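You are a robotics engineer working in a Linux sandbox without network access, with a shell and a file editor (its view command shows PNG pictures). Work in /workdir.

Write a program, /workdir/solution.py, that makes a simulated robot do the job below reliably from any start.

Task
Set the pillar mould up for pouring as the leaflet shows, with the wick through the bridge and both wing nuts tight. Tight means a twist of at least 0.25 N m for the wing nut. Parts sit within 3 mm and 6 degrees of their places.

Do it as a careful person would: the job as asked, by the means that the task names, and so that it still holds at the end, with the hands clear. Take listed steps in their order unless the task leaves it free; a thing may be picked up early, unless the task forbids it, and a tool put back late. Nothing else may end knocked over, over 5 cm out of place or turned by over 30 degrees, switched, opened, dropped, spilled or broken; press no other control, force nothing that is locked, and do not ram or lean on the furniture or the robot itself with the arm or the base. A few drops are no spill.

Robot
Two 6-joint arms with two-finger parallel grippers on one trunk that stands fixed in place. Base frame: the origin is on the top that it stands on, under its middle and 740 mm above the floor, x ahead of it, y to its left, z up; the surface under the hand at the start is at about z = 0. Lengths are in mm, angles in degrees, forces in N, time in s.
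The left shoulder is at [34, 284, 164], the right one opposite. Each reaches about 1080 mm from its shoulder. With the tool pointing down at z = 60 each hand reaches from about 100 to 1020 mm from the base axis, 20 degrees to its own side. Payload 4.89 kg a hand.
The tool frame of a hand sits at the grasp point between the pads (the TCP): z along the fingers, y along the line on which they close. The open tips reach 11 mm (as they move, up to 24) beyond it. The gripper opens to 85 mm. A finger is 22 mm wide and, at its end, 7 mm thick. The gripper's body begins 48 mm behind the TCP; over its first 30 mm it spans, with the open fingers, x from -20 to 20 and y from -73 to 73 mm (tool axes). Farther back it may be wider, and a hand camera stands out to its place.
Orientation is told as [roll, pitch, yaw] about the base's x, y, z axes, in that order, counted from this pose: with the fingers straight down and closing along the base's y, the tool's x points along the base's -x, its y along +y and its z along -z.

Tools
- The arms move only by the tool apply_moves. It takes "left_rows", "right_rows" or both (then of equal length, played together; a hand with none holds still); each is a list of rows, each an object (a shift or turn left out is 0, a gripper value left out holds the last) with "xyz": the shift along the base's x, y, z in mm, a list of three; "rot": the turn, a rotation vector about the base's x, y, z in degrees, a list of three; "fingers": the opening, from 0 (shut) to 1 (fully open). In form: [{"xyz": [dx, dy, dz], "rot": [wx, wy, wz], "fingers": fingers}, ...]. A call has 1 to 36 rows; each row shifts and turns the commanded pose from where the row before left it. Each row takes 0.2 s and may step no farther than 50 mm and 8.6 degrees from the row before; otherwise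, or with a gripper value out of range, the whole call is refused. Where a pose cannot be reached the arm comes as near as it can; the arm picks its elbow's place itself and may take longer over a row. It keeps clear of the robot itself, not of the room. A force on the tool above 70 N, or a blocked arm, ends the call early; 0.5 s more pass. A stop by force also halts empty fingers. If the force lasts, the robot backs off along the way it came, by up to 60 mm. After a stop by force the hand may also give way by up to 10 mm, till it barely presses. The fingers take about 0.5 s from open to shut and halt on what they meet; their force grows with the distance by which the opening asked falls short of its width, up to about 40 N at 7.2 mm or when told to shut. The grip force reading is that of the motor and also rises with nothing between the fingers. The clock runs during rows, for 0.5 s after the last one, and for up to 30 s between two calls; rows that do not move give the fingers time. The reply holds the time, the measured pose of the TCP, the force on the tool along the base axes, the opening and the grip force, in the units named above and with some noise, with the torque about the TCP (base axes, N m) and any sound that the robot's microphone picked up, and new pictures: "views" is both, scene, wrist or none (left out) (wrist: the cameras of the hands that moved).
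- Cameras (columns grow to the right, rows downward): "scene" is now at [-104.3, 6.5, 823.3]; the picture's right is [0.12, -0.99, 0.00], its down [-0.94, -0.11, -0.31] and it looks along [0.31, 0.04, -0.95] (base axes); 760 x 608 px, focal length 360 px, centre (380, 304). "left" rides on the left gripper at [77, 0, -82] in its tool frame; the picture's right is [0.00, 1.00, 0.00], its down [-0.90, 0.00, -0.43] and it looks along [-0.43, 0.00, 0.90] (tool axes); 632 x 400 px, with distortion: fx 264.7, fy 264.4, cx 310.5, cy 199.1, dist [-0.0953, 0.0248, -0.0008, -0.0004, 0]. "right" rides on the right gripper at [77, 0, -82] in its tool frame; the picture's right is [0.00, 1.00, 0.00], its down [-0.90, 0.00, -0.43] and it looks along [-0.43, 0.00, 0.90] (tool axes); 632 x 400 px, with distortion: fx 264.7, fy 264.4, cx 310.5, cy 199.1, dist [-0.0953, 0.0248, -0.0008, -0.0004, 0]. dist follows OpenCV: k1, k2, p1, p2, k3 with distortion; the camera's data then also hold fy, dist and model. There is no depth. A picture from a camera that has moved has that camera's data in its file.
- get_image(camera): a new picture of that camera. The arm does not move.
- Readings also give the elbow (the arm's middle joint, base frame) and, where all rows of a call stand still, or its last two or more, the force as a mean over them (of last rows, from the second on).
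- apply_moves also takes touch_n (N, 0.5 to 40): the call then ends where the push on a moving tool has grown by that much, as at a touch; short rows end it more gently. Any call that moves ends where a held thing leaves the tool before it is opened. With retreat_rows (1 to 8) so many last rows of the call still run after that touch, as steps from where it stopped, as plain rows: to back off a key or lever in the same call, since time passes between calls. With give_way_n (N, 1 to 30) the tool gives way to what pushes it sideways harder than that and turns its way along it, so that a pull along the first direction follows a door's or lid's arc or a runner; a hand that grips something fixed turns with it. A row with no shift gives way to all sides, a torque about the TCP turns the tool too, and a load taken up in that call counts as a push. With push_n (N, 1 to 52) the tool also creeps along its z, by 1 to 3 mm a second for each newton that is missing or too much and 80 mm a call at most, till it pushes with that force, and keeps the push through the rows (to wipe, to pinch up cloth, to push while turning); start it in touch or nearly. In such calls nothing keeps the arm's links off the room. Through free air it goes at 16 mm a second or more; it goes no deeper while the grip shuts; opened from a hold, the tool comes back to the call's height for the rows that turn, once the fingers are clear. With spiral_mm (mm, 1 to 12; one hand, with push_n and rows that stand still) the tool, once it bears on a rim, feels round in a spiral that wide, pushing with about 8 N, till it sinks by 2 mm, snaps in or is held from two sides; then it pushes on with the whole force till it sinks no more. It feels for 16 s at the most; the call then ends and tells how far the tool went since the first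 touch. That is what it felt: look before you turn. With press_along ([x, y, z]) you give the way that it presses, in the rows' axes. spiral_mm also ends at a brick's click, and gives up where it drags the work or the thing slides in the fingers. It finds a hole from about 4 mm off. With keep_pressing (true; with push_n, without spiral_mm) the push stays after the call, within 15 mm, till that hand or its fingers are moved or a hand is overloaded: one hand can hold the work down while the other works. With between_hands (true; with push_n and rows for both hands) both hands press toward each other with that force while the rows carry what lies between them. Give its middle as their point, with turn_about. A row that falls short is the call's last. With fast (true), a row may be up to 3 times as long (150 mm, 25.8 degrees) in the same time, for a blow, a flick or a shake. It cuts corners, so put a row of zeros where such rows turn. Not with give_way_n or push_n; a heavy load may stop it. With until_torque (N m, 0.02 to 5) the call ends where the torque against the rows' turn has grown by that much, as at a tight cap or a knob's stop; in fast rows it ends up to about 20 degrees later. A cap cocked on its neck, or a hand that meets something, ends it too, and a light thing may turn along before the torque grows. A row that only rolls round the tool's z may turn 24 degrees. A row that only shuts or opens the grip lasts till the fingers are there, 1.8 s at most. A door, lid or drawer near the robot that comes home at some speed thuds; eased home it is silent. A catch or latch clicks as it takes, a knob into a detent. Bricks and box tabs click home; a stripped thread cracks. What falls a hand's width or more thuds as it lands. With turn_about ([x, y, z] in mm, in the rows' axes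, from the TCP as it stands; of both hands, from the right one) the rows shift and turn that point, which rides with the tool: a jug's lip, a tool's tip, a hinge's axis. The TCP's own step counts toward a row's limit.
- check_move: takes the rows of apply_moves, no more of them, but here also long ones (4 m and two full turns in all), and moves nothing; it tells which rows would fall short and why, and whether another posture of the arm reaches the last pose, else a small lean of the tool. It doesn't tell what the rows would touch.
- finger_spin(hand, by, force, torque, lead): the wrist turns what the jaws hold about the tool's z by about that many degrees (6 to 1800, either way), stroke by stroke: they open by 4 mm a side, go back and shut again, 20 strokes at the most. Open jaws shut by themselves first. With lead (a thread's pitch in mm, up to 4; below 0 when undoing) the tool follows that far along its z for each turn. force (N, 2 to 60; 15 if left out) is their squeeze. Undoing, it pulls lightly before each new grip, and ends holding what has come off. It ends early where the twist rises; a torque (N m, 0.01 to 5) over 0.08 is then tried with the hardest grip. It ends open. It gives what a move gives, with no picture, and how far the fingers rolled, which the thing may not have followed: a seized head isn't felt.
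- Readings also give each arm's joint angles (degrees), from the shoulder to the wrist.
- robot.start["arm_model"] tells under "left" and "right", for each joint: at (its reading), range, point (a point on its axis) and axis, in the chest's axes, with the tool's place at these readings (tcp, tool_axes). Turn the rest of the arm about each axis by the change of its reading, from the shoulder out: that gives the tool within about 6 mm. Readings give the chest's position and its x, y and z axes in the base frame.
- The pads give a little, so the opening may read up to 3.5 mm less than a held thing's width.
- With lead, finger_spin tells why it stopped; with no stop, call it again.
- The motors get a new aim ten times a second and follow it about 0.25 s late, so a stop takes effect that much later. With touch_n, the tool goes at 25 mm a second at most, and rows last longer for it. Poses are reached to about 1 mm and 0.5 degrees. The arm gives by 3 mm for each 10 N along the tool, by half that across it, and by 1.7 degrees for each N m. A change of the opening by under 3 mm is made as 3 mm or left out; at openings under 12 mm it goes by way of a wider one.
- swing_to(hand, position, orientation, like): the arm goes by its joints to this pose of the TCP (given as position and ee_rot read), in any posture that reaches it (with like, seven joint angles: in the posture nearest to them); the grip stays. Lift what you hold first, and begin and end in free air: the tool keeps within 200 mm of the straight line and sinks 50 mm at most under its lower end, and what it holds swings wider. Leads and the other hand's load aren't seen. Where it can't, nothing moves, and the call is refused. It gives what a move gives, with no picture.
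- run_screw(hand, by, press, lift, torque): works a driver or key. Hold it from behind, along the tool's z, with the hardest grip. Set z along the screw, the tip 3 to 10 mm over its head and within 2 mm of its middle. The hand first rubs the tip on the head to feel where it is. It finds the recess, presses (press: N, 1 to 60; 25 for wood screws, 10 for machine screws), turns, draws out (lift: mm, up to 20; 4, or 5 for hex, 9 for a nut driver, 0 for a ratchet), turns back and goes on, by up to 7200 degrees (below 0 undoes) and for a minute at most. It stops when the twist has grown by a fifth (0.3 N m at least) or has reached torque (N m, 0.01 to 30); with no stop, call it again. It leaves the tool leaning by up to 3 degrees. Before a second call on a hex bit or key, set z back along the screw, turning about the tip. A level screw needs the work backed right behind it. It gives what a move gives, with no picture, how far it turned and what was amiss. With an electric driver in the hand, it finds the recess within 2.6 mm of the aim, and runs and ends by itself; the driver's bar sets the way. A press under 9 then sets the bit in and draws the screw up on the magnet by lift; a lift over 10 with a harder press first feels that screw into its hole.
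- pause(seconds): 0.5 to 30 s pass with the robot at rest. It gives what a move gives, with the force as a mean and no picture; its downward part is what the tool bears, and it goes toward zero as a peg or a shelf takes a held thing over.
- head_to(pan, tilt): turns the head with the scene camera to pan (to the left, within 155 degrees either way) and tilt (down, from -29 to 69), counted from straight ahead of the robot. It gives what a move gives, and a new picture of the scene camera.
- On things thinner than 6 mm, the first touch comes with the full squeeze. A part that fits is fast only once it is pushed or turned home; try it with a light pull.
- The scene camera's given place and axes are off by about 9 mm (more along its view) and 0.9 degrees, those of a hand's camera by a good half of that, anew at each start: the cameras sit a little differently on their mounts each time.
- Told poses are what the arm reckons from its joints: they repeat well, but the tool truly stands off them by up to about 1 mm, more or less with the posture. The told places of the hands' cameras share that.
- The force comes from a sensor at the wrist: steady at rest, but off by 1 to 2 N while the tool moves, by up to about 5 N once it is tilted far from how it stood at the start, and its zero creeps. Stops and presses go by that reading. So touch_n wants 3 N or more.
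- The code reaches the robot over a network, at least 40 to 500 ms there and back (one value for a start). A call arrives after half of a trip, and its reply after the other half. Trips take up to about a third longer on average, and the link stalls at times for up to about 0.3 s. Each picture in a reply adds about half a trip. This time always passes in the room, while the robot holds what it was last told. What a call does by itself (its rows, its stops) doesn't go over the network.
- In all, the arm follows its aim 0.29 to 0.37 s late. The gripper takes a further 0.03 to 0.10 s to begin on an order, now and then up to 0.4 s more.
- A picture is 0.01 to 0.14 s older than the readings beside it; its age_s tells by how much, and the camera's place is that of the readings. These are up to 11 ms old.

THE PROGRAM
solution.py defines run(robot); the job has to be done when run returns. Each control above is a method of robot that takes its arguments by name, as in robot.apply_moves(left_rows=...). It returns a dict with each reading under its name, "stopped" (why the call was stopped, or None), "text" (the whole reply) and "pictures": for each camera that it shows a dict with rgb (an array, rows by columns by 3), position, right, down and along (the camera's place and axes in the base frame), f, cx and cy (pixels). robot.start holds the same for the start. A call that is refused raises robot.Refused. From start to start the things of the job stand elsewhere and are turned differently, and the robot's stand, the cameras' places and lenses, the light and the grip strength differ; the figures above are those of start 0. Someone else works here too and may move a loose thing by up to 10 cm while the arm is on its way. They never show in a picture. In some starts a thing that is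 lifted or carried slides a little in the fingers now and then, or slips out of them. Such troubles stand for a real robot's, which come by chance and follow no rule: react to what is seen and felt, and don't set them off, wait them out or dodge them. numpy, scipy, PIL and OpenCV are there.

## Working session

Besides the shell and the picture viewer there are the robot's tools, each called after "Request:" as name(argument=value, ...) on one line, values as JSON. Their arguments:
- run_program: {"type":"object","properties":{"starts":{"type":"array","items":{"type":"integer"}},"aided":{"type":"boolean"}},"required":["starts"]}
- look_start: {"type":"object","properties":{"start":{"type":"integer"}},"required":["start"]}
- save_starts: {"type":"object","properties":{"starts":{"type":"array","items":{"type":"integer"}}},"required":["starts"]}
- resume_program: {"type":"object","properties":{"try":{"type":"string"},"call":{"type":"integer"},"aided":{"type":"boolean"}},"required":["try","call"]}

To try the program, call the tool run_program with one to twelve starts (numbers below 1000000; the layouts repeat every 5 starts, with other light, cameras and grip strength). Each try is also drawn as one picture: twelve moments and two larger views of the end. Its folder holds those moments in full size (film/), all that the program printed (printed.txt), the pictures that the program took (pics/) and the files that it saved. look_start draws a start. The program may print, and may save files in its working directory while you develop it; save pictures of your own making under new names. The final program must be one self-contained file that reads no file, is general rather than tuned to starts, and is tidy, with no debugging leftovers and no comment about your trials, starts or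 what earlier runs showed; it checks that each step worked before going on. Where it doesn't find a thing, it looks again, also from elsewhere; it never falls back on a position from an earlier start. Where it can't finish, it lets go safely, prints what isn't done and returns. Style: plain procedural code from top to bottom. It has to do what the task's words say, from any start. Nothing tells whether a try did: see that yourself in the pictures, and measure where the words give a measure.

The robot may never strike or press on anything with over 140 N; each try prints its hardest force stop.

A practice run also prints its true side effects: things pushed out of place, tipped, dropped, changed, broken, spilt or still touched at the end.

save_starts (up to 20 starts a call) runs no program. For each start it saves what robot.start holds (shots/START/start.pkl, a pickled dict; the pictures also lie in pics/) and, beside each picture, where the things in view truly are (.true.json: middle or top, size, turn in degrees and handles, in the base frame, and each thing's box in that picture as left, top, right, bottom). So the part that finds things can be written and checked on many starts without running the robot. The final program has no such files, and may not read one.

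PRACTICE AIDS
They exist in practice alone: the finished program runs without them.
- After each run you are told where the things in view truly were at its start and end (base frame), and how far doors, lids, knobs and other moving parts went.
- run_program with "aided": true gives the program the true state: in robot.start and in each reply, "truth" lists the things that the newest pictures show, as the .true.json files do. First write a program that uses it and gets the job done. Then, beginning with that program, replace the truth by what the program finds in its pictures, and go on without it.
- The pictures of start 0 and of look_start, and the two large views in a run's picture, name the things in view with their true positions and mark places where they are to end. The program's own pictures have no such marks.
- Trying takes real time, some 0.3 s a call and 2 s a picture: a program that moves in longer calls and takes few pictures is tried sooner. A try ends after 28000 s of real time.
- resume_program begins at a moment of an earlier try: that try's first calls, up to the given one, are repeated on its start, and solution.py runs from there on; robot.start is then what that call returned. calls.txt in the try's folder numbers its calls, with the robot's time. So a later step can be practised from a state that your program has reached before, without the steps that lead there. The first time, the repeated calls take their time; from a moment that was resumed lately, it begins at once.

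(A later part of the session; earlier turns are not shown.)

View /workdir/runs/041_start18/film.png

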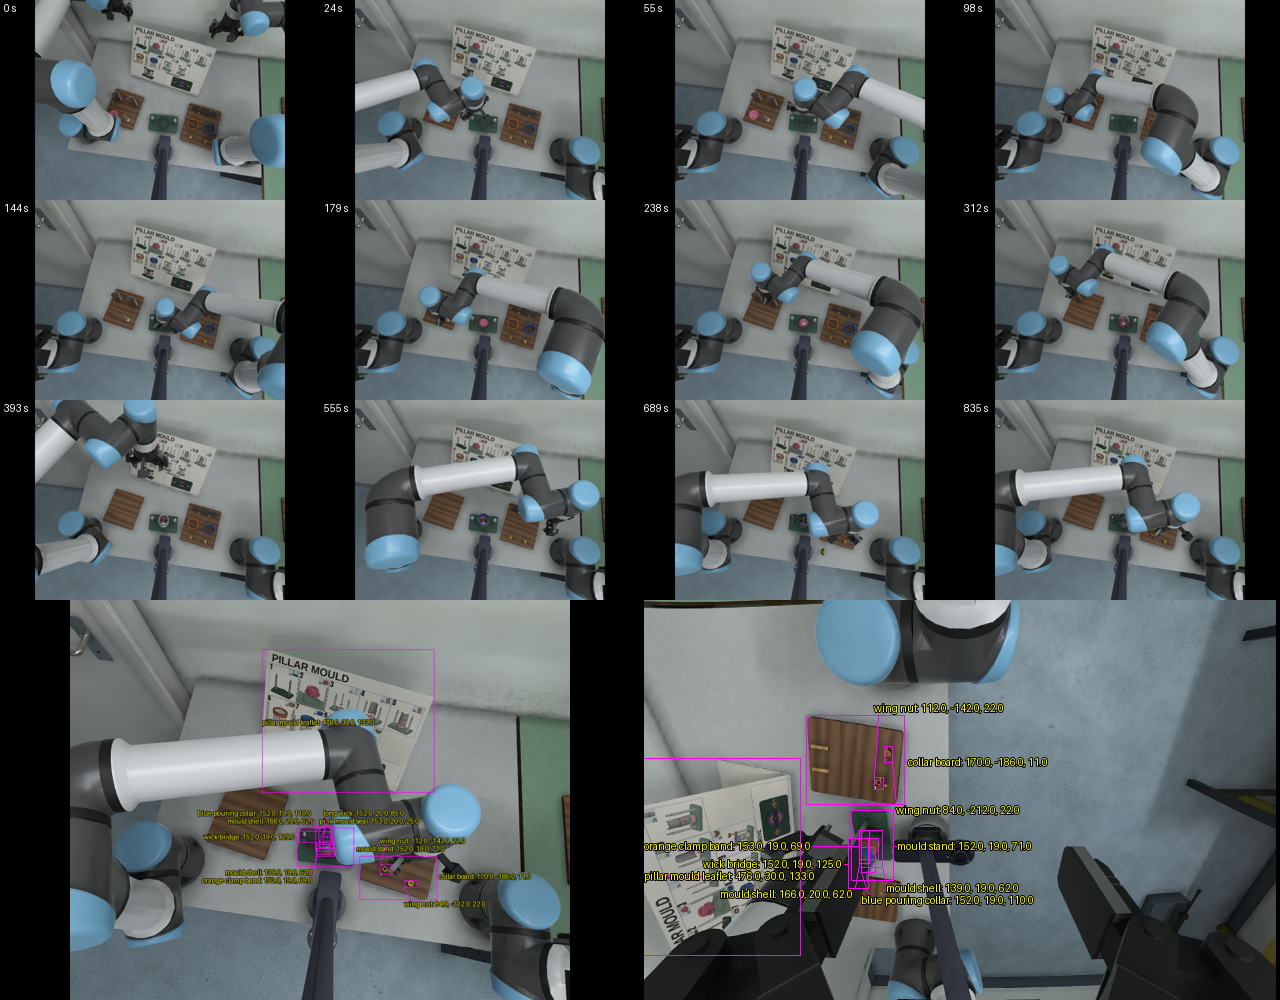

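```bash
cd /workdir; ls dev; wc -l dev/p1.py dev/p2.py; cat dev/mk.sh; cat dev/p1.py
```

```text
a1.py
a2.py
a3.py
a4.py
a5.py
a6.py
a7.py
a8.py
a9.py
ba.py
base.py
big.py
crop.py
d2.py
data.py
ed.py
eyes.pkl
geo.py
h1.py
held.py
lg.sh
lib0.py
miss.py
mk.sh
mont.py
p1.py
p1_v2.py
p1_v3.py
p1_v4.py
p2.py
p2_old.py
p2_v2.py
p2_v3.py
p2_v4.py
res.py
t1.py
t10.py
t11.py
t12.py
t13.py
t14.py
t2.py
t20.py
t21.py
t22.py
t23.py
t24.py
t25.py
t26.py
t27.py
t28.py
t29.py
t3.py
t30.py
t4.py
t5.py
t6.py
t7.py
t8.py
t9.py
tail.py
v1.py
x1.py
x2.py
x3.py
x4.py
x5.py
  503 dev/p1.py
  799 dev/p2.py
 1302 total
cd /workdir/dev
if [ "$1" = clean ]; then cat p1.py p2.py | grep -v "state\['dbg'\]" > ../solution.py; else cat p1.py p2.py tail.py > ../solution.py; fi
python -m py_compile ../solution.py && echo built
"""Sets the pillar mould up for pouring: seal, wick, two shells, band, collar, bridge, two wing nuts.

A pose is a 4 x 4 matrix in the base frame (mm, degrees). A part's frame sits at the middle of its foot.
A hand's frame sits at the TCP and lies like the base frame while the fingers point down and close along y.
"""
from collections import Counter
from contextlib import suppress
from functools import partial
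from itertools import product

import cv2
import numpy as np
from scipy import ndimage
from scipy.optimize import least_squares
from scipy.sparse import csr_matrix
from scipy.sparse.csgraph import dijkstra
from scipy.spatial.transform import Rotation

SIDE = {'left': 1, 'right': -1}
state = {}


# ---------------------------------------------------------------- frames

def frame(place=(0, 0, 0), turn=(0, 0, 0)):
    pose = np.eye(4)
    pose[:3, :3] = Rotation.from_rotvec(turn, degrees=True).as_matrix()
    pose[:3, 3] = place
    return pose


def spot(x, y, z, yaw=0.0):
    return frame((x, y, z), (0, 0, yaw))


def inv(pose):
    return np.linalg.inv(pose)


def carry(pose, points):
    return points @ pose[:3, :3].T + pose[:3, 3]


def heading(pose):
    return np.degrees(np.arctan2(-pose[0, 1], pose[1, 1]))


def rotvec(pose):
    return Rotation.from_matrix(pose[:3, :3]).as_rotvec(degrees=True)


def apart(a, b):
    return np.linalg.norm(a[:2, 3] - b[:2, 3])


def wrap(angle, span=360):
    return (angle + span / 2) % span - span / 2


# ---------------------------------------------------------------- shapes
# An edge point is a row: place, tangent, normal of the wall beside it, and when it shows as an edge.

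TOP, FOOT, RIM, FLANK = range(4)


def arc(radius, z, mode, wall=1, x=0, span=(0, 360), n=48):
    a = np.radians(span[0] + (np.arange(n) + 0.5) / n * (span[1] - span[0]))
    c, s, o = np.cos(a), np.sin(a), np.zeros(n)
    return np.c_[x + radius * c, radius * s, o + z, -s, c, o, wall * c, wall * s, o, o + mode]


def straight(start, end, normal, mode, n):
    d = np.subtract(end, start)
    return np.array([[*(start + d * (i + 0.5) / n), *(d / np.linalg.norm(d)), *normal, mode] for i in range(n)])


def oblong(a, b, z, corner, mode):
    return np.vstack([straight((corner - a, s * b, z), (a - corner, s * b, z), (0, s, 0), mode, 30) for s in (1, -1)]
                     + [straight((s * a, corner - b, z), (s * a, b - corner, z), (s, 0, 0), mode, 30 * b // a + 2)
                        for s in (1, -1)])


def flanks(radius, low, high, n, span=(0, 360)):
    return np.vstack([straight((radius * c, radius * s, low), (radius * c, radius * s, high), (c, s, 0), FLANK, n)
                      for c, s in arc(1, 0, RIM, span=span, n=round((span[1] - span[0]) / 10))[:, :2]])


def drum(radius, low, high, x=0, span=(0, 360)):
    return np.vstack([arc(radius, z, TOP, 1, x, span, 16)[:, :3] for z in (low, high)])


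def brick(xs, ys, zs):
    return np.array([(x, y, z) for x in xs for y in ys for z in zs], float)


def shape(edges, paint, colour, bulk, hides=(), yaws=(0,), floors=(12, 0), leeway=(0.13, 0.18, 0.8), enough=0.5):
    """paint: points that show the colour; bulk: convex lumps that make up the part; hides: those that hide its edges."""
    return {'edges': np.vstack(edges), 'paint': paint[:, :3], 'colour': colour, 'bulk': list(bulk),
            'hides': list(hides), 'yaws': yaws, 'floors': floors, 'leeway': leeway, 'enough': enough,
            'rests': [frame()], 'faintest': 0.08}


POST_X = 56
HALF = (-88, 88)
POSTS = [drum(r, low, high, x) for x in (POST_X, -POST_X) for r, low, high in ((7.5, 12, 121), (4, 121, 142))]
WING = ((8, 2), (14, 6), (18.5, 14), (16.5, 20.5), (10.5, 20), (8.3, 12))
PLATE = oblong(78, 46, 12, 10, TOP)
SHAPES = {
    'stand': shape([PLATE, arc(29.4, 24.5, RIM, -1)]
                   + [arc(r, z, RIM, 1, x, n=n) for x in (POST_X, -POST_X) for r, z, n in ((7.5, 121, 24), (3, 142, 12))],
                   brick((-66, -40, 40, 66), (-38, -22, 22, 38), [12]), (-0.24, -0.12, -0.55),
                   POSTS + [brick((-78, 0, 78), (-46, 46), (0, 12)), drum(33, 12, 25)], POSTS, range(-180, 0, 4), [0]),
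    'seal': shape([arc(20.5, 20.6, RIM), arc(12.3, 20.6, RIM, -1, n=32), arc(27.4, 2.5, RIM)],
                  arc(16.5, 20.6, RIM, n=12), (0.52, 0.19, -0.2),
                  [drum(21.5, 3, 21), drum(27.3, 0, 3)], [drum(20.7, 3, 15)]),
    'wick': shape([arc(10, 0.5, RIM, n=24), flanks(1.5, 20, 105, 14)],
                  np.vstack([arc(6, 0.5, RIM, n=8)[:, :3], brick([0], [0], (40, 60, 80, 100))]), (0.02, -0.02, -0.1),
                  [drum(10, 0, 2), drum(1.5, 2, 107)]),
    'shell': shape([arc(21.9, 89.6, RIM, -1, span=HALF, n=28), arc(25, 88.5, RIM, span=HALF, n=28),
                    arc(27.3, 43.5, FOOT, span=HALF, n=24)]
                   + [straight((0, s * 25, 48), (0, s * 25, 88), (0, s, 0), FOOT, 10) for s in (1, -1)]
                   + [straight((0, s * 22.4, 89), (0, s * 24.6, 89), (-1, 0, 0), RIM, 2) for s in (1, -1)],
                   arc(23.4, 89.6, RIM, span=HALF, n=16), (0.03, 0.0, -0.15),
                   [drum(25, 44, 90, span=(-96, 96)), drum(27.3, 0, 44, span=(-96, 96))], yaws=range(-180, 180, 10)),
    'band': shape([arc(29, 15.6, TOP), arc(29.1, 0, FOOT), arc(25.4, 14.8, TOP, -1), arc(25.3, 1.2, FOOT, -1)],
                  arc(27.2, 15.6, RIM, n=24), (0.5, -0.55, -0.35), [drum(29, 0, 16)], leeway=(0.15, 0.22, 1.0), enough=0.45),
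    'collar': shape([arc(29, 21.5, TOP), arc(29.1, 0, FOOT), arc(26.2, 21.5, TOP, -1), arc(21.9, 8, FOOT, -1)],
                    arc(27.2, 21.5, RIM, n=24), (-0.32, 0.36, -0.35), [drum(29, 0, 22)], leeway=(0.2, 0.2, 1.0)),
    'bridge': shape([oblong(70, 9, 7.4, 4, TOP), oblong(70, 9, 0, 4, FOOT), arc(2.4, 7.8, RIM, -1, n=8)]
                    + [arc(4.6, 7.8, RIM, -1, x, n=12) for x in (POST_X, -POST_X)],
                    brick((-65, -45, -25, -10, 10, 25, 45, 65), (-4, 4), [7.4]), (0.0, 0.03, -0.85),
                    [brick(range(-70, 71, 14), (-9, 9), (0, 8))], yaws=range(-180, 0, 4), floors=(20, 12, 0),
                    leeway=(0.13, 0.18, 0.45), enough=0.55),
    'nut': shape([arc(r, z, mode, wall, span=(a + 25, a + 155), n=10) for a in (0, 180)
                  for r, z, mode, wall in ((7.8, 11, TOP, 1), (7.9, 0, FOOT, 1), (4.3, 11, RIM, -1))]
                 + [straight((s * a[0], t * 1.9, a[1]), (s * b[0], t * 1.9, b[1]), (0, t, 0), RIM, 4)
                    for s in (1, -1) for t in (1, -1) for a, b in (((8.5, 12.5), (10, 18.5)), ((10.5, 19.5), (16, 20)))],
                 np.vstack([arc(6, 11, RIM, n=8)[:, :3], brick((-15, -13, -11, 11, 13, 15), [0], [20])]), (0.2, -0.68, -0.3),
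                 [drum(8, 0, 11), brick((-18.5, 18.5), (-2, 2), (8, 21))], yaws=range(-180, 0, 10),
                 leeway=(0.15, 0.27, 1.2), enough=0.33),
}


def any_way_up(kind, profile, paint, turns, step, edges=(), span=(0, 360)):
    """The shape of a part as it shows from any side, with its profile of radii and heights turned through the span.

    turns: the ways that it may come to rest; step: that of the yaws to try.
    """
    model, sides = SHAPES[kind], list(zip(profile, profile[1:] + profile[:1]))
    edges = [*edges, *(arc(r, z, RIM, span=span, n=8 + int(r * np.ptp(span) / 300)) for r, z in profile if r > 3),
             *(flanks(r, low, high, int(high - low) // 4, span) for (r, low), (_, high) in sides if high > low + 5)]
    if span == HALF:
        edges += [straight((0, s * a[0], a[1]), (0, s * b[0], b[1]), (-1, 0, 0), RIM, 1 + abs(b[1] - a[1]) // 5)
                  for a, b in sides for s in (1, -1)]
    solid = np.zeros((480, 160), np.float32)
    if profile:
        cv2.fillPoly(solid, [np.int32(4 * np.add(profile, (0, 1)))], 1)
    corners, rests = np.vstack(model['bulk']), []
    middle = (corners.min(axis=0) + corners.max(axis=0)) / 2
    for turn in [(0, 0, 0), *turns]:
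        rest = frame(turn=turn) @ frame(-middle)
        rest[2, 3] -= carry(rest, corners)[:, 2].min()
        rests += [rest, spot(0, 0, 0, 180) @ rest]
    return dict(model, edges=np.vstack(edges), paint=paint[:, :3], hides=[], yaws=range(0, 180, step), rests=rests, faintest=0.03,
                middle=middle, solid=cv2.erode(solid, np.ones((5, 5))), from_x=0 if span == HALF else -99)


def pitches(*angles):
    return [(0, angle, 0) for angle in angles]


SHAPES.update({
    'fallen seal': any_way_up('seal', [(0, 0), (27.3, 0), (27.3, 3), (21, 3), (20.5, 20.6), (12.3, 20.6), (12.3, 17), (0, 17)],
                              arc(17, 10, RIM, n=12), pitches(20, 45, 72, 110, 155, 180), 15),
    'fallen wick': any_way_up('wick', [(1.5, 0), (1.5, 107), (0, 107), (0, 0)], brick([0], [0], range(10, 105, 8)),
                              pitches(25, 55, 80, 90, 100), 3, [arc(10, 0.5, RIM, n=24)]),
    'fallen shell': any_way_up('shell', [(21.9, 0), (27.3, 0), (27.3, 44), (25, 44), (25, 90), (21.9, 90)],
                               np.vstack([arc(23.4, z, RIM, span=(-70, 70), n=5) for z in (15, 45, 75)]),
                               pitches(-98, -90, -80, -20, 20, 80, 91, 100), 5, span=HALF),
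    'fallen band': any_way_up('band', [(25.4, 0), (29, 0), (29, 16), (25.4, 16)],
                              arc(27.2, 8, RIM, n=24), pitches(18, 40, 65, 90), 15),
    'fallen collar': any_way_up('collar', [(25.3, 0), (29, 0), (29, 22), (26.2, 22), (21.9, 8), (25.3, 8)],
                                arc(27.2, 11, RIM, n=24), pitches(18, 40, 65, 90), 15),
    'fallen bridge': any_way_up('bridge', [], brick(range(-45, 46, 18), (-4, 4), [4]),
                                pitches(8, 20, 40, 60) + [(25, 0, 0)], 4, [SHAPES['bridge']['edges']]),
    'fallen nut': any_way_up('nut', [(4, 0), (7.9, 0), (7.9, 11), (4, 11)],
                             np.vstack([brick((-13, 13), [0], (10, 13, 16)), brick((-4, 4), (-5, 5), [5])]),
                             [(35, 0, 0), (75, 0, 0), (100, 0, 0), (0, 30, 0)], 10,
                             [straight((s * a[0], 0, a[1]), (s * b[0], 0, b[1]), (0, 1, 0), RIM, 5)
                              for s in (1, -1) for a, b in zip(WING, WING[1:])]),
})


def bulk(kind, pose):
    return [carry(pose, lump) for lump in SHAPES[kind]['bulk']]


def height(lumps):
    return max(lump[:, 2].max() for lump in lumps)


def depth(lumps):
    return min(lump[:, 2].min() for lump in lumps)


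def tip_reach(opening):
    return np.interp(opening, [0, 17, 43, 58, 85], [23.7, 24.1, 21.9, 19.0, 10.8])


def finger_lumps(opening):
    y, tip = opening / 2, -tip_reach(opening)
    lumps = [brick((-38, 20), (-45, 45), (58, 80))]
    for s in (1, -1):
        lumps += [brick((-11, 11), (s * y, s * (y + 8)), (tip, tip + 38)),
                  np.vstack([brick((-9, 9), (s * (y + 7), s * (y + 14)), [tip + 4]),
                             brick((-15, 15), (s * y, s * (y + 20)), [tip + 38])]),
                  np.vstack([brick((-20, 20), (s * (y - 2), s * (y + 32)), [tip + 38]),
                             brick((-20, 20), (s * 2, s * 76), [70])])]
    return lumps


def hand_lumps(opening):
    return finger_lumps(opening) + [brick((-102, 54), (-30, 30), (80, 120))]


# ---------------------------------------------------------------- pictures

def make_view(picture, hand, pose, opening):
    lens = np.array([[picture['f'], 0, picture['cx']], [0, picture['fy'], picture['cy']], [0, 0, 1]])
    rgb = cv2.undistort(np.asarray(picture['rgb'], np.float32), lens, np.array(picture['dist'], float))
    axes = Rotation.from_matrix(np.array([picture['right'], picture['down'], picture['along']]).T)
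    return {'rgb': cv2.GaussianBlur(rgb, (0, 0), 0.6), 'lens': lens, 'hand': hand, 'pose': pose, 'opening': opening,
            'told': frame(picture['position'], axes.as_rotvec(degrees=True))}


def camera(view):
    return view['told'] @ state['eye'][view['hand']]


def project(view, points, seat=None):
    q = carry(inv(camera(view) if seat is None else seat), points)
    return q[:, :2] / np.maximum(q[:, 2:], 1) * view['lens'].diagonal()[:2] + view['lens'][:2, 2]


def sample(image, pixels):
    pixels = np.float32(pixels)
    return cv2.remap(image, pixels[..., 0], pixels[..., 1], cv2.INTER_LINEAR)


def hue(rgb):
    """Red and blue against green, and brightness, all as logarithms."""
    c = np.log(rgb + 8)
    return np.stack([c[..., 0] - c[..., 1], c[..., 2] - c[..., 1], c.mean(axis=-1)], axis=-1)


def white_of(view):
    colours = hue(view['rgb'][::4, ::4]).reshape(-1, 3)
    pale = (colours[:, 2] > np.median(colours[:, 2])) & (np.hypot(colours[:, 0], colours[:, 1]) < 0.25)
    return np.median(colours[pale], axis=0) if pale.any() else np.array([0, 0, 5.0])


def likeness(kind, rgb, hand):
    off = (hue(rgb) - state['white'][hand] - SHAPES[kind]['colour']) / SHAPES[kind]['leeway']
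    return np.exp(-0.5 * np.sum(off ** 2, axis=-1))


def skyline(view, lumps):
    """For each pixel, the height of the tallest thing in the way there."""
    tops = np.full(view['rgb'].shape[:2], 1e4, np.float32)
    tops[3:-3, 3:-3] = -1e4
    lumps = [(lump[:, 2].max(), lump) for lump in lumps]
    lumps += [(1e4, carry(view['pose'], lump)) for lump in finger_lumps(view['opening'])]
    for top, lump in sorted(lumps, key=lambda pair: pair[0]):
        hull = cv2.convexHull(np.int32(np.clip(project(view, lump), -3000, 3000).round()))
        cv2.polylines(cv2.fillConvexPoly(tops, hull, float(top)), [hull], True, float(top), 3)
    return tops


def unhidden(view, tops, points):
    at = np.clip(np.int32(project(view, points) + 0.5), 0, np.array(tops.shape[::-1]) - 1)
    return tops[at[:, 1], at[:, 0]] < points[:, 2] + 2


def showing(kind, edges, toward):
    """Which of the edges show to an eye that lies in these directions from them."""
    model, toward = SHAPES[kind], toward / np.linalg.norm(toward, axis=-1, keepdims=True)
    facing, above, mode = np.sum(edges[:, 6:9] * toward, axis=-1), toward[..., 2] > 0, edges[:, 9]
    shows = ((mode == RIM) | (mode == TOP) & ((facing < 0.001) == above) | (mode == FOOT) & ((facing > 0.03) == above)
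             | (mode == FLANK) & (abs(facing) < 0.087 * np.linalg.norm(toward[..., :2], axis=-1)))
    if 'solid' in model and shows.any():
        x, y, z = np.moveaxis((edges[:, :3] + np.arange(1, 90, 1.5)[:, None, None] * toward)[:, shows], 2, 0)
        inside = (sample(model['solid'], 4 * np.dstack([np.hypot(x, y), z + 1])) > 0.5) & (x > model['from_x'])
        shows[shows] = ~inside.any(axis=0)
    return shows


def find_edges(view, pixels, normals, reach):
    """The picture's edge points within reach of the pixels, along the normals, and whether each is a clear one."""
    steps = np.arange(-reach - 1.5, reach + 1.6, 0.25)
    profile = sample(view['rgb'], pixels[:, None] + steps[:, None] * normals[:, None])
    slope = cv2.GaussianBlur(np.linalg.norm(profile[:, 6:] - profile[:, :-6], axis=2), (9, 1), 1.5)
    steps, middle = steps[4:-4], slope[:, 1:-1]
    peaks = np.where((middle >= slope[:, :-2]) & (middle > slope[:, 2:]), middle, 0)
    row, i = np.arange(len(pixels)), np.argmax(np.sqrt(peaks) * np.exp(-0.5 * (steps / reach) ** 2), axis=1)
    before, peak, after = slope[row, i], peaks[row, i], slope[row, i + 2]
    shift = np.clip(0.5 * (before - after) / np.minimum(before - 2 * peak + after, -1e-6), -1, 1)
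    found = pixels + (steps[i] + 0.25 * shift)[:, None] * normals
    side = normals[:, ::-1] * (1, -1)
    ends = sample(view['rgb'], np.stack([found + side, found - side], axis=1))
    return found, peak > np.maximum(5, 1.5 * np.linalg.norm(ends[:, 0] - ends[:, 1], axis=1))


def trace(kind, edges, pose, view, tops, reach):
    """Seeks the edges of a part at this pose in the view.

    Gives the rows that were clearly found, their pixels and normals, and how many rows ought to have shown.
    """
    seen = showing(kind, edges, (inv(pose) @ camera(view))[:3, 3] - edges[:, :3])
    seen = edges[seen & unhidden(view, tops, carry(pose, edges[:, :3]))]
    if not len(seen):
        return seen, np.zeros((0, 2)), np.zeros((0, 2)), 0
    pixels = project(view, carry(pose, seen[:, :3]))
    along = project(view, carry(pose, seen[:, :3] + 0.2 * seen[:, 3:6])) - pixels
    normals = along[:, ::-1] * (1, -1) / (np.linalg.norm(along, axis=1, keepdims=True) + 1e-9)
    found, clear = find_edges(view, pixels, normals, reach)
    return seen[clear], found[clear], normals[clear], len(seen)


def cover(kind, pose, view, others=()):
    return skyline(view, [carry(pose, lump) for lump in SHAPES[kind]['hides']] + list(others))


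def outline(kind, pose, view):
    """The shape's edges, each moved to where this view shows it: the part as it looks in the grip."""
    edges, found, _, _ = trace(kind, SHAPES[kind]['edges'], pose, view, cover(kind, pose, view), 3)
    seat = inv(pose) @ camera(view)
    depth = carry(inv(seat), edges[:, :3])[:, 2:]
    edges[:, :3] = carry(seat, np.c_[found, np.ones(len(found))] @ inv(view['lens']).T * depth)
    edges[:, 9] = RIM
    return edges


def fit(kind, guess, views, spread, others=(), pivot=None, reaches=(4, 2.5, 1.5), eye_spread=(0,) * 6, edges=None):
    """Shifts and turns the guess about the pivot, by about spread, till the shape's edges lie on those of the views.

    With eye_spread the camera's seat on the hand is fitted too. Gives the pose and a merit from 0 to 1:
    the share of the edges that were found, times how well the colour matches.
    """
    hand = views[0]['hand']
    edges = SHAPES[kind]['edges'] if edges is None else edges
    pivot = frame(guess[:3, 3]) if pivot is None else pivot
    scale, eye = np.r_[spread, eye_spread].astype(float), state['eye'][hand]

    def unpack(x):
        d = scale.copy()
        d[scale > 0] *= x
        return pivot @ frame(d[:3], d[3:6]) @ inv(pivot) @ guess, eye @ frame(d[6:9], d[9:])

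    def misses(x):
        pose, seat = unpack(x)
        return np.concatenate([np.sum((project(view, carry(pose, rows[:, :3]), view['told'] @ seat) - found) * normals, axis=1)
                               for view, (rows, found, normals, _) in zip(views, marks)])

    def cost(x):
        r = misses(x) / (0.25 * reach)
        return np.r_[np.sign(r) * np.sqrt(np.log1p(r * r)), x]

    x, pose = np.zeros(np.count_nonzero(scale)), guess
    for reach in reaches:
        covers = [cover(kind, pose, view, others) for view in views]
        marks = [trace(kind, edges, pose, view, tops, reach) for view, tops in zip(views, covers)]
        if sum(len(mark[0]) for mark in marks) < 8:
            return guess, 0.0
        x = least_squares(cost, x, max_nfev=20).x
        pose, state['eye'][hand] = unpack(x)
    paint = carry(pose, SHAPES[kind]['paint'])
    colours = np.concatenate([likeness(kind, sample(view['rgb'], project(view, paint)[None])[0], hand) for view in views])
    in_sight = np.concatenate([unhidden(view, tops, paint) for view, tops in zip(views, covers)])
    share = np.sum(abs(misses(x)) < 0.8) / sum(mark[3] for mark in marks)
    return pose, share * np.sqrt(colours[in_sight].mean() if in_sight.any() else np.percentile(colours, 80))


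CELL = 1.5
MARGIN = 60


def plan_view(kind, views, corner, size, z):
    """The views laid onto the level z: the direction of their edges (doubled, as cosine and sine) and the colour's match.

    Where a view tells what has changed, the rest counts for little.
    """
    sums, gate = np.zeros((4, size[1], size[0]), np.float32), 1
    for view in views:
        grid = np.array([[CELL, 0, corner[0]], [0, CELL, corner[1]], [0, 0, z], [0, 0, 1]])
        lay = partial(cv2.warpPerspective, M=view['lens'] @ inv(camera(view))[:3] @ grid, dsize=size,
                      flags=cv2.INTER_LINEAR | cv2.WARP_INVERSE_MAP)
        flat = lay(view['rgb'])
        gx, gy = (cv2.Sobel(np.log(flat + 20), -1, *order, scale=1 / 8) for order in ((1, 0), (0, 1)))
        xx, yy, xy = (cv2.GaussianBlur(np.sum(a * b, axis=2), (0, 0), 0.6) for a, b in ((gx, gx), (gy, gy), (gx, gy)))
        strength = xx + yy + 0.002
        valid = cv2.erode(np.float32(lay(np.float32(skyline(view, []) < 0)) > 0.99), np.ones((3, 3)))
        sums += valid * np.array([(xx - yy) / strength, 2 * xy / strength, likeness(kind, flat, view['hand']), valid])
        if 'changed' in view:
            gate = lay(view['changed'])
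    return gate * sums[:3] / np.maximum(sums[3], 1)


def candidates(kind, views, low, high, floor, most):
    """The likeliest poses, for each way that it may rest, of a part on this floor with its middle between two corners."""
    model, maps, poses = SHAPES[kind], {}, []
    nx, ny = np.int32(np.subtract(high, low) / CELL)
    corner, size = np.subtract(low, MARGIN * CELL), (nx + 2 * MARGIN, ny + 2 * MARGIN)

    def under(point):
        level = round(point[2] / 3)
        if level not in maps:
            maps[level] = plan_view(kind, views, corner, size, floor + 3 * level)
        i, j = np.int32(np.round(point[:2] / CELL)) + MARGIN
        return maps[level][:, j:j + ny, i:i + nx]

    for rest in model['rests']:
        edges = model['edges'][(abs(model['edges'][:, 3:6] @ rest[2, :3]) < 0.7) & showing(kind, model['edges'], rest[2, :3])]
        edges = edges[::1 + len(edges) // 64]
        best, yaws = np.zeros((2, ny, nx), np.float32)
        for yaw in model['yaws']:
            turned = spot(0, 0, 0, yaw) @ rest
            tangents = edges[:, 3:6] @ turned[:3, :3].T
            angles = np.float32(2 * np.arctan2(tangents[:, 0], -tangents[:, 1]))
            layers = [under(point) for point in carry(turned, edges[:, :3])]
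            score = sum(np.cos(a) * layer[0] + np.sin(a) * layer[1] for a, layer in zip(angles, layers)) / len(edges)
            score *= sum(under(point)[2] for point in carry(turned, model['paint'])) / len(model['paint'])
            yaws[score > best] = yaw
            best = np.maximum(best, score)
        for _ in range(most):
            j, i = np.unravel_index(np.argmax(best), best.shape)
            if best[j, i] > model['faintest']:
                poses.append(spot(low[0] + CELL * i, low[1] + CELL * j, floor, yaws[j, i]) @ rest)
            cv2.circle(best, (int(i), int(j)), 12, 0, -1)
    return poses


def level_spread(kind, shift, rise=0):
    return shift, shift, rise, 0, 0, 2 * shift * (len(SHAPES[kind]['yaws']) > 1)


def find(kind, views, low, high, others=()):
    """The upright parts of a kind that the views show between the corners low and high, the clearest first."""
    fits = [fit(kind, guess, views, level_spread(kind, 4), others)
            for floor in SHAPES[kind]['floors'] for guess in candidates(kind, views, low, high, floor, 4)]
    found = []
    for pose, merit in sorted(fits, key=lambda pair: -pair[1]):
        if merit > SHAPES[kind]['enough'] and all(apart(pose, other) > 25 for other in found):
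            found.append(pose)
    return found


def tilt(pose):
    return np.degrees(np.arccos(np.clip(pose[2, 2], -1, 1)))


def changes(kind, view, earlier):
    """The patches of the part's colour that have come since an earlier view from the same pose, each with its size.

    A patch is the view, with the line of sight to the patch and with how much each pixel has changed.
    """
    now, then = (seen['lens'] @ inv(camera(seen))[:3, [0, 1, 3]] for seen in (view, earlier))
    aligned = cv2.warpPerspective(earlier['rgb'], now @ inv(then), view['rgb'].shape[1::-1], borderMode=cv2.BORDER_REPLICATE)
    old, new, near = np.log(aligned + 20), np.log(view['rgb'] + 20), np.ones((3, 3))
    old += np.median(new - old)
    changed = np.maximum(new - cv2.dilate(old, near), cv2.erode(old, near) - new).max(axis=2) > 0.1
    weight = changed * likeness(kind, view['rgb'], view['hand']) * (skyline(view, []) < 0)
    labels, count = ndimage.label(cv2.dilate(np.uint8(weight > 0.3), np.ones((7, 7))))
    sizes, patches = ndimage.sum(weight, labels, range(1, count + 1)), []
    changed = 0.25 + 0.75 * cv2.dilate(np.float32(changed), np.ones((9, 9)))
    for i in np.flatnonzero(sizes > 20):
        row, column = ndimage.center_of_mass(weight, labels, i + 1)
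        patches.append((sizes[i], dict(view, changed=changed, ray=camera(view)[:3, :3] @ inv(view['lens']) @ (column, row, 1))))
    return patches


def place_of(patch, z):
    eye = camera(patch)[:3, 3]
    return (eye + patch['ray'] * (z - eye[2]) / patch['ray'][2])[:2]


def search_radius(kind):
    """How far a part's middle may lie from its patch."""
    return 12 + 0.35 * np.ptp(np.vstack(SHAPES[kind]['bulk']), axis=0).max()


def find_any_way_up(kind, views, patch, floors, others):
    """The best fitting pose and its merit for a part that has come to rest at the patch, whichever way up."""
    name, guesses = 'fallen ' + kind, []
    for floor in floors:
        place = place_of(patch, floor + 12)
        guesses += candidates(name, [*views, patch], place - search_radius(kind), place + search_radius(kind), floor, 1)
    for reaches in ((6, 3), (4, 2.5, 1.5)):
        fits = [fit(name, guess, views, (3, 3, 4, 8, 8, 8), others, frame(carry(guess, SHAPES[name]['middle'])), reaches)
                for guess in guesses]
        fits = [(pose, merit * sample(patch['changed'], project(patch, carry(pose, SHAPES[name]['paint']))[None]).mean())
                for pose, merit in fits if depth(bulk(kind, pose)) > -4]
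        guesses = [pose for pose, _ in sorted(fits, key=lambda pair: -pair[1])[:5]]
    return max(fits, key=lambda pair: pair[1], default=(frame(), 0))
```

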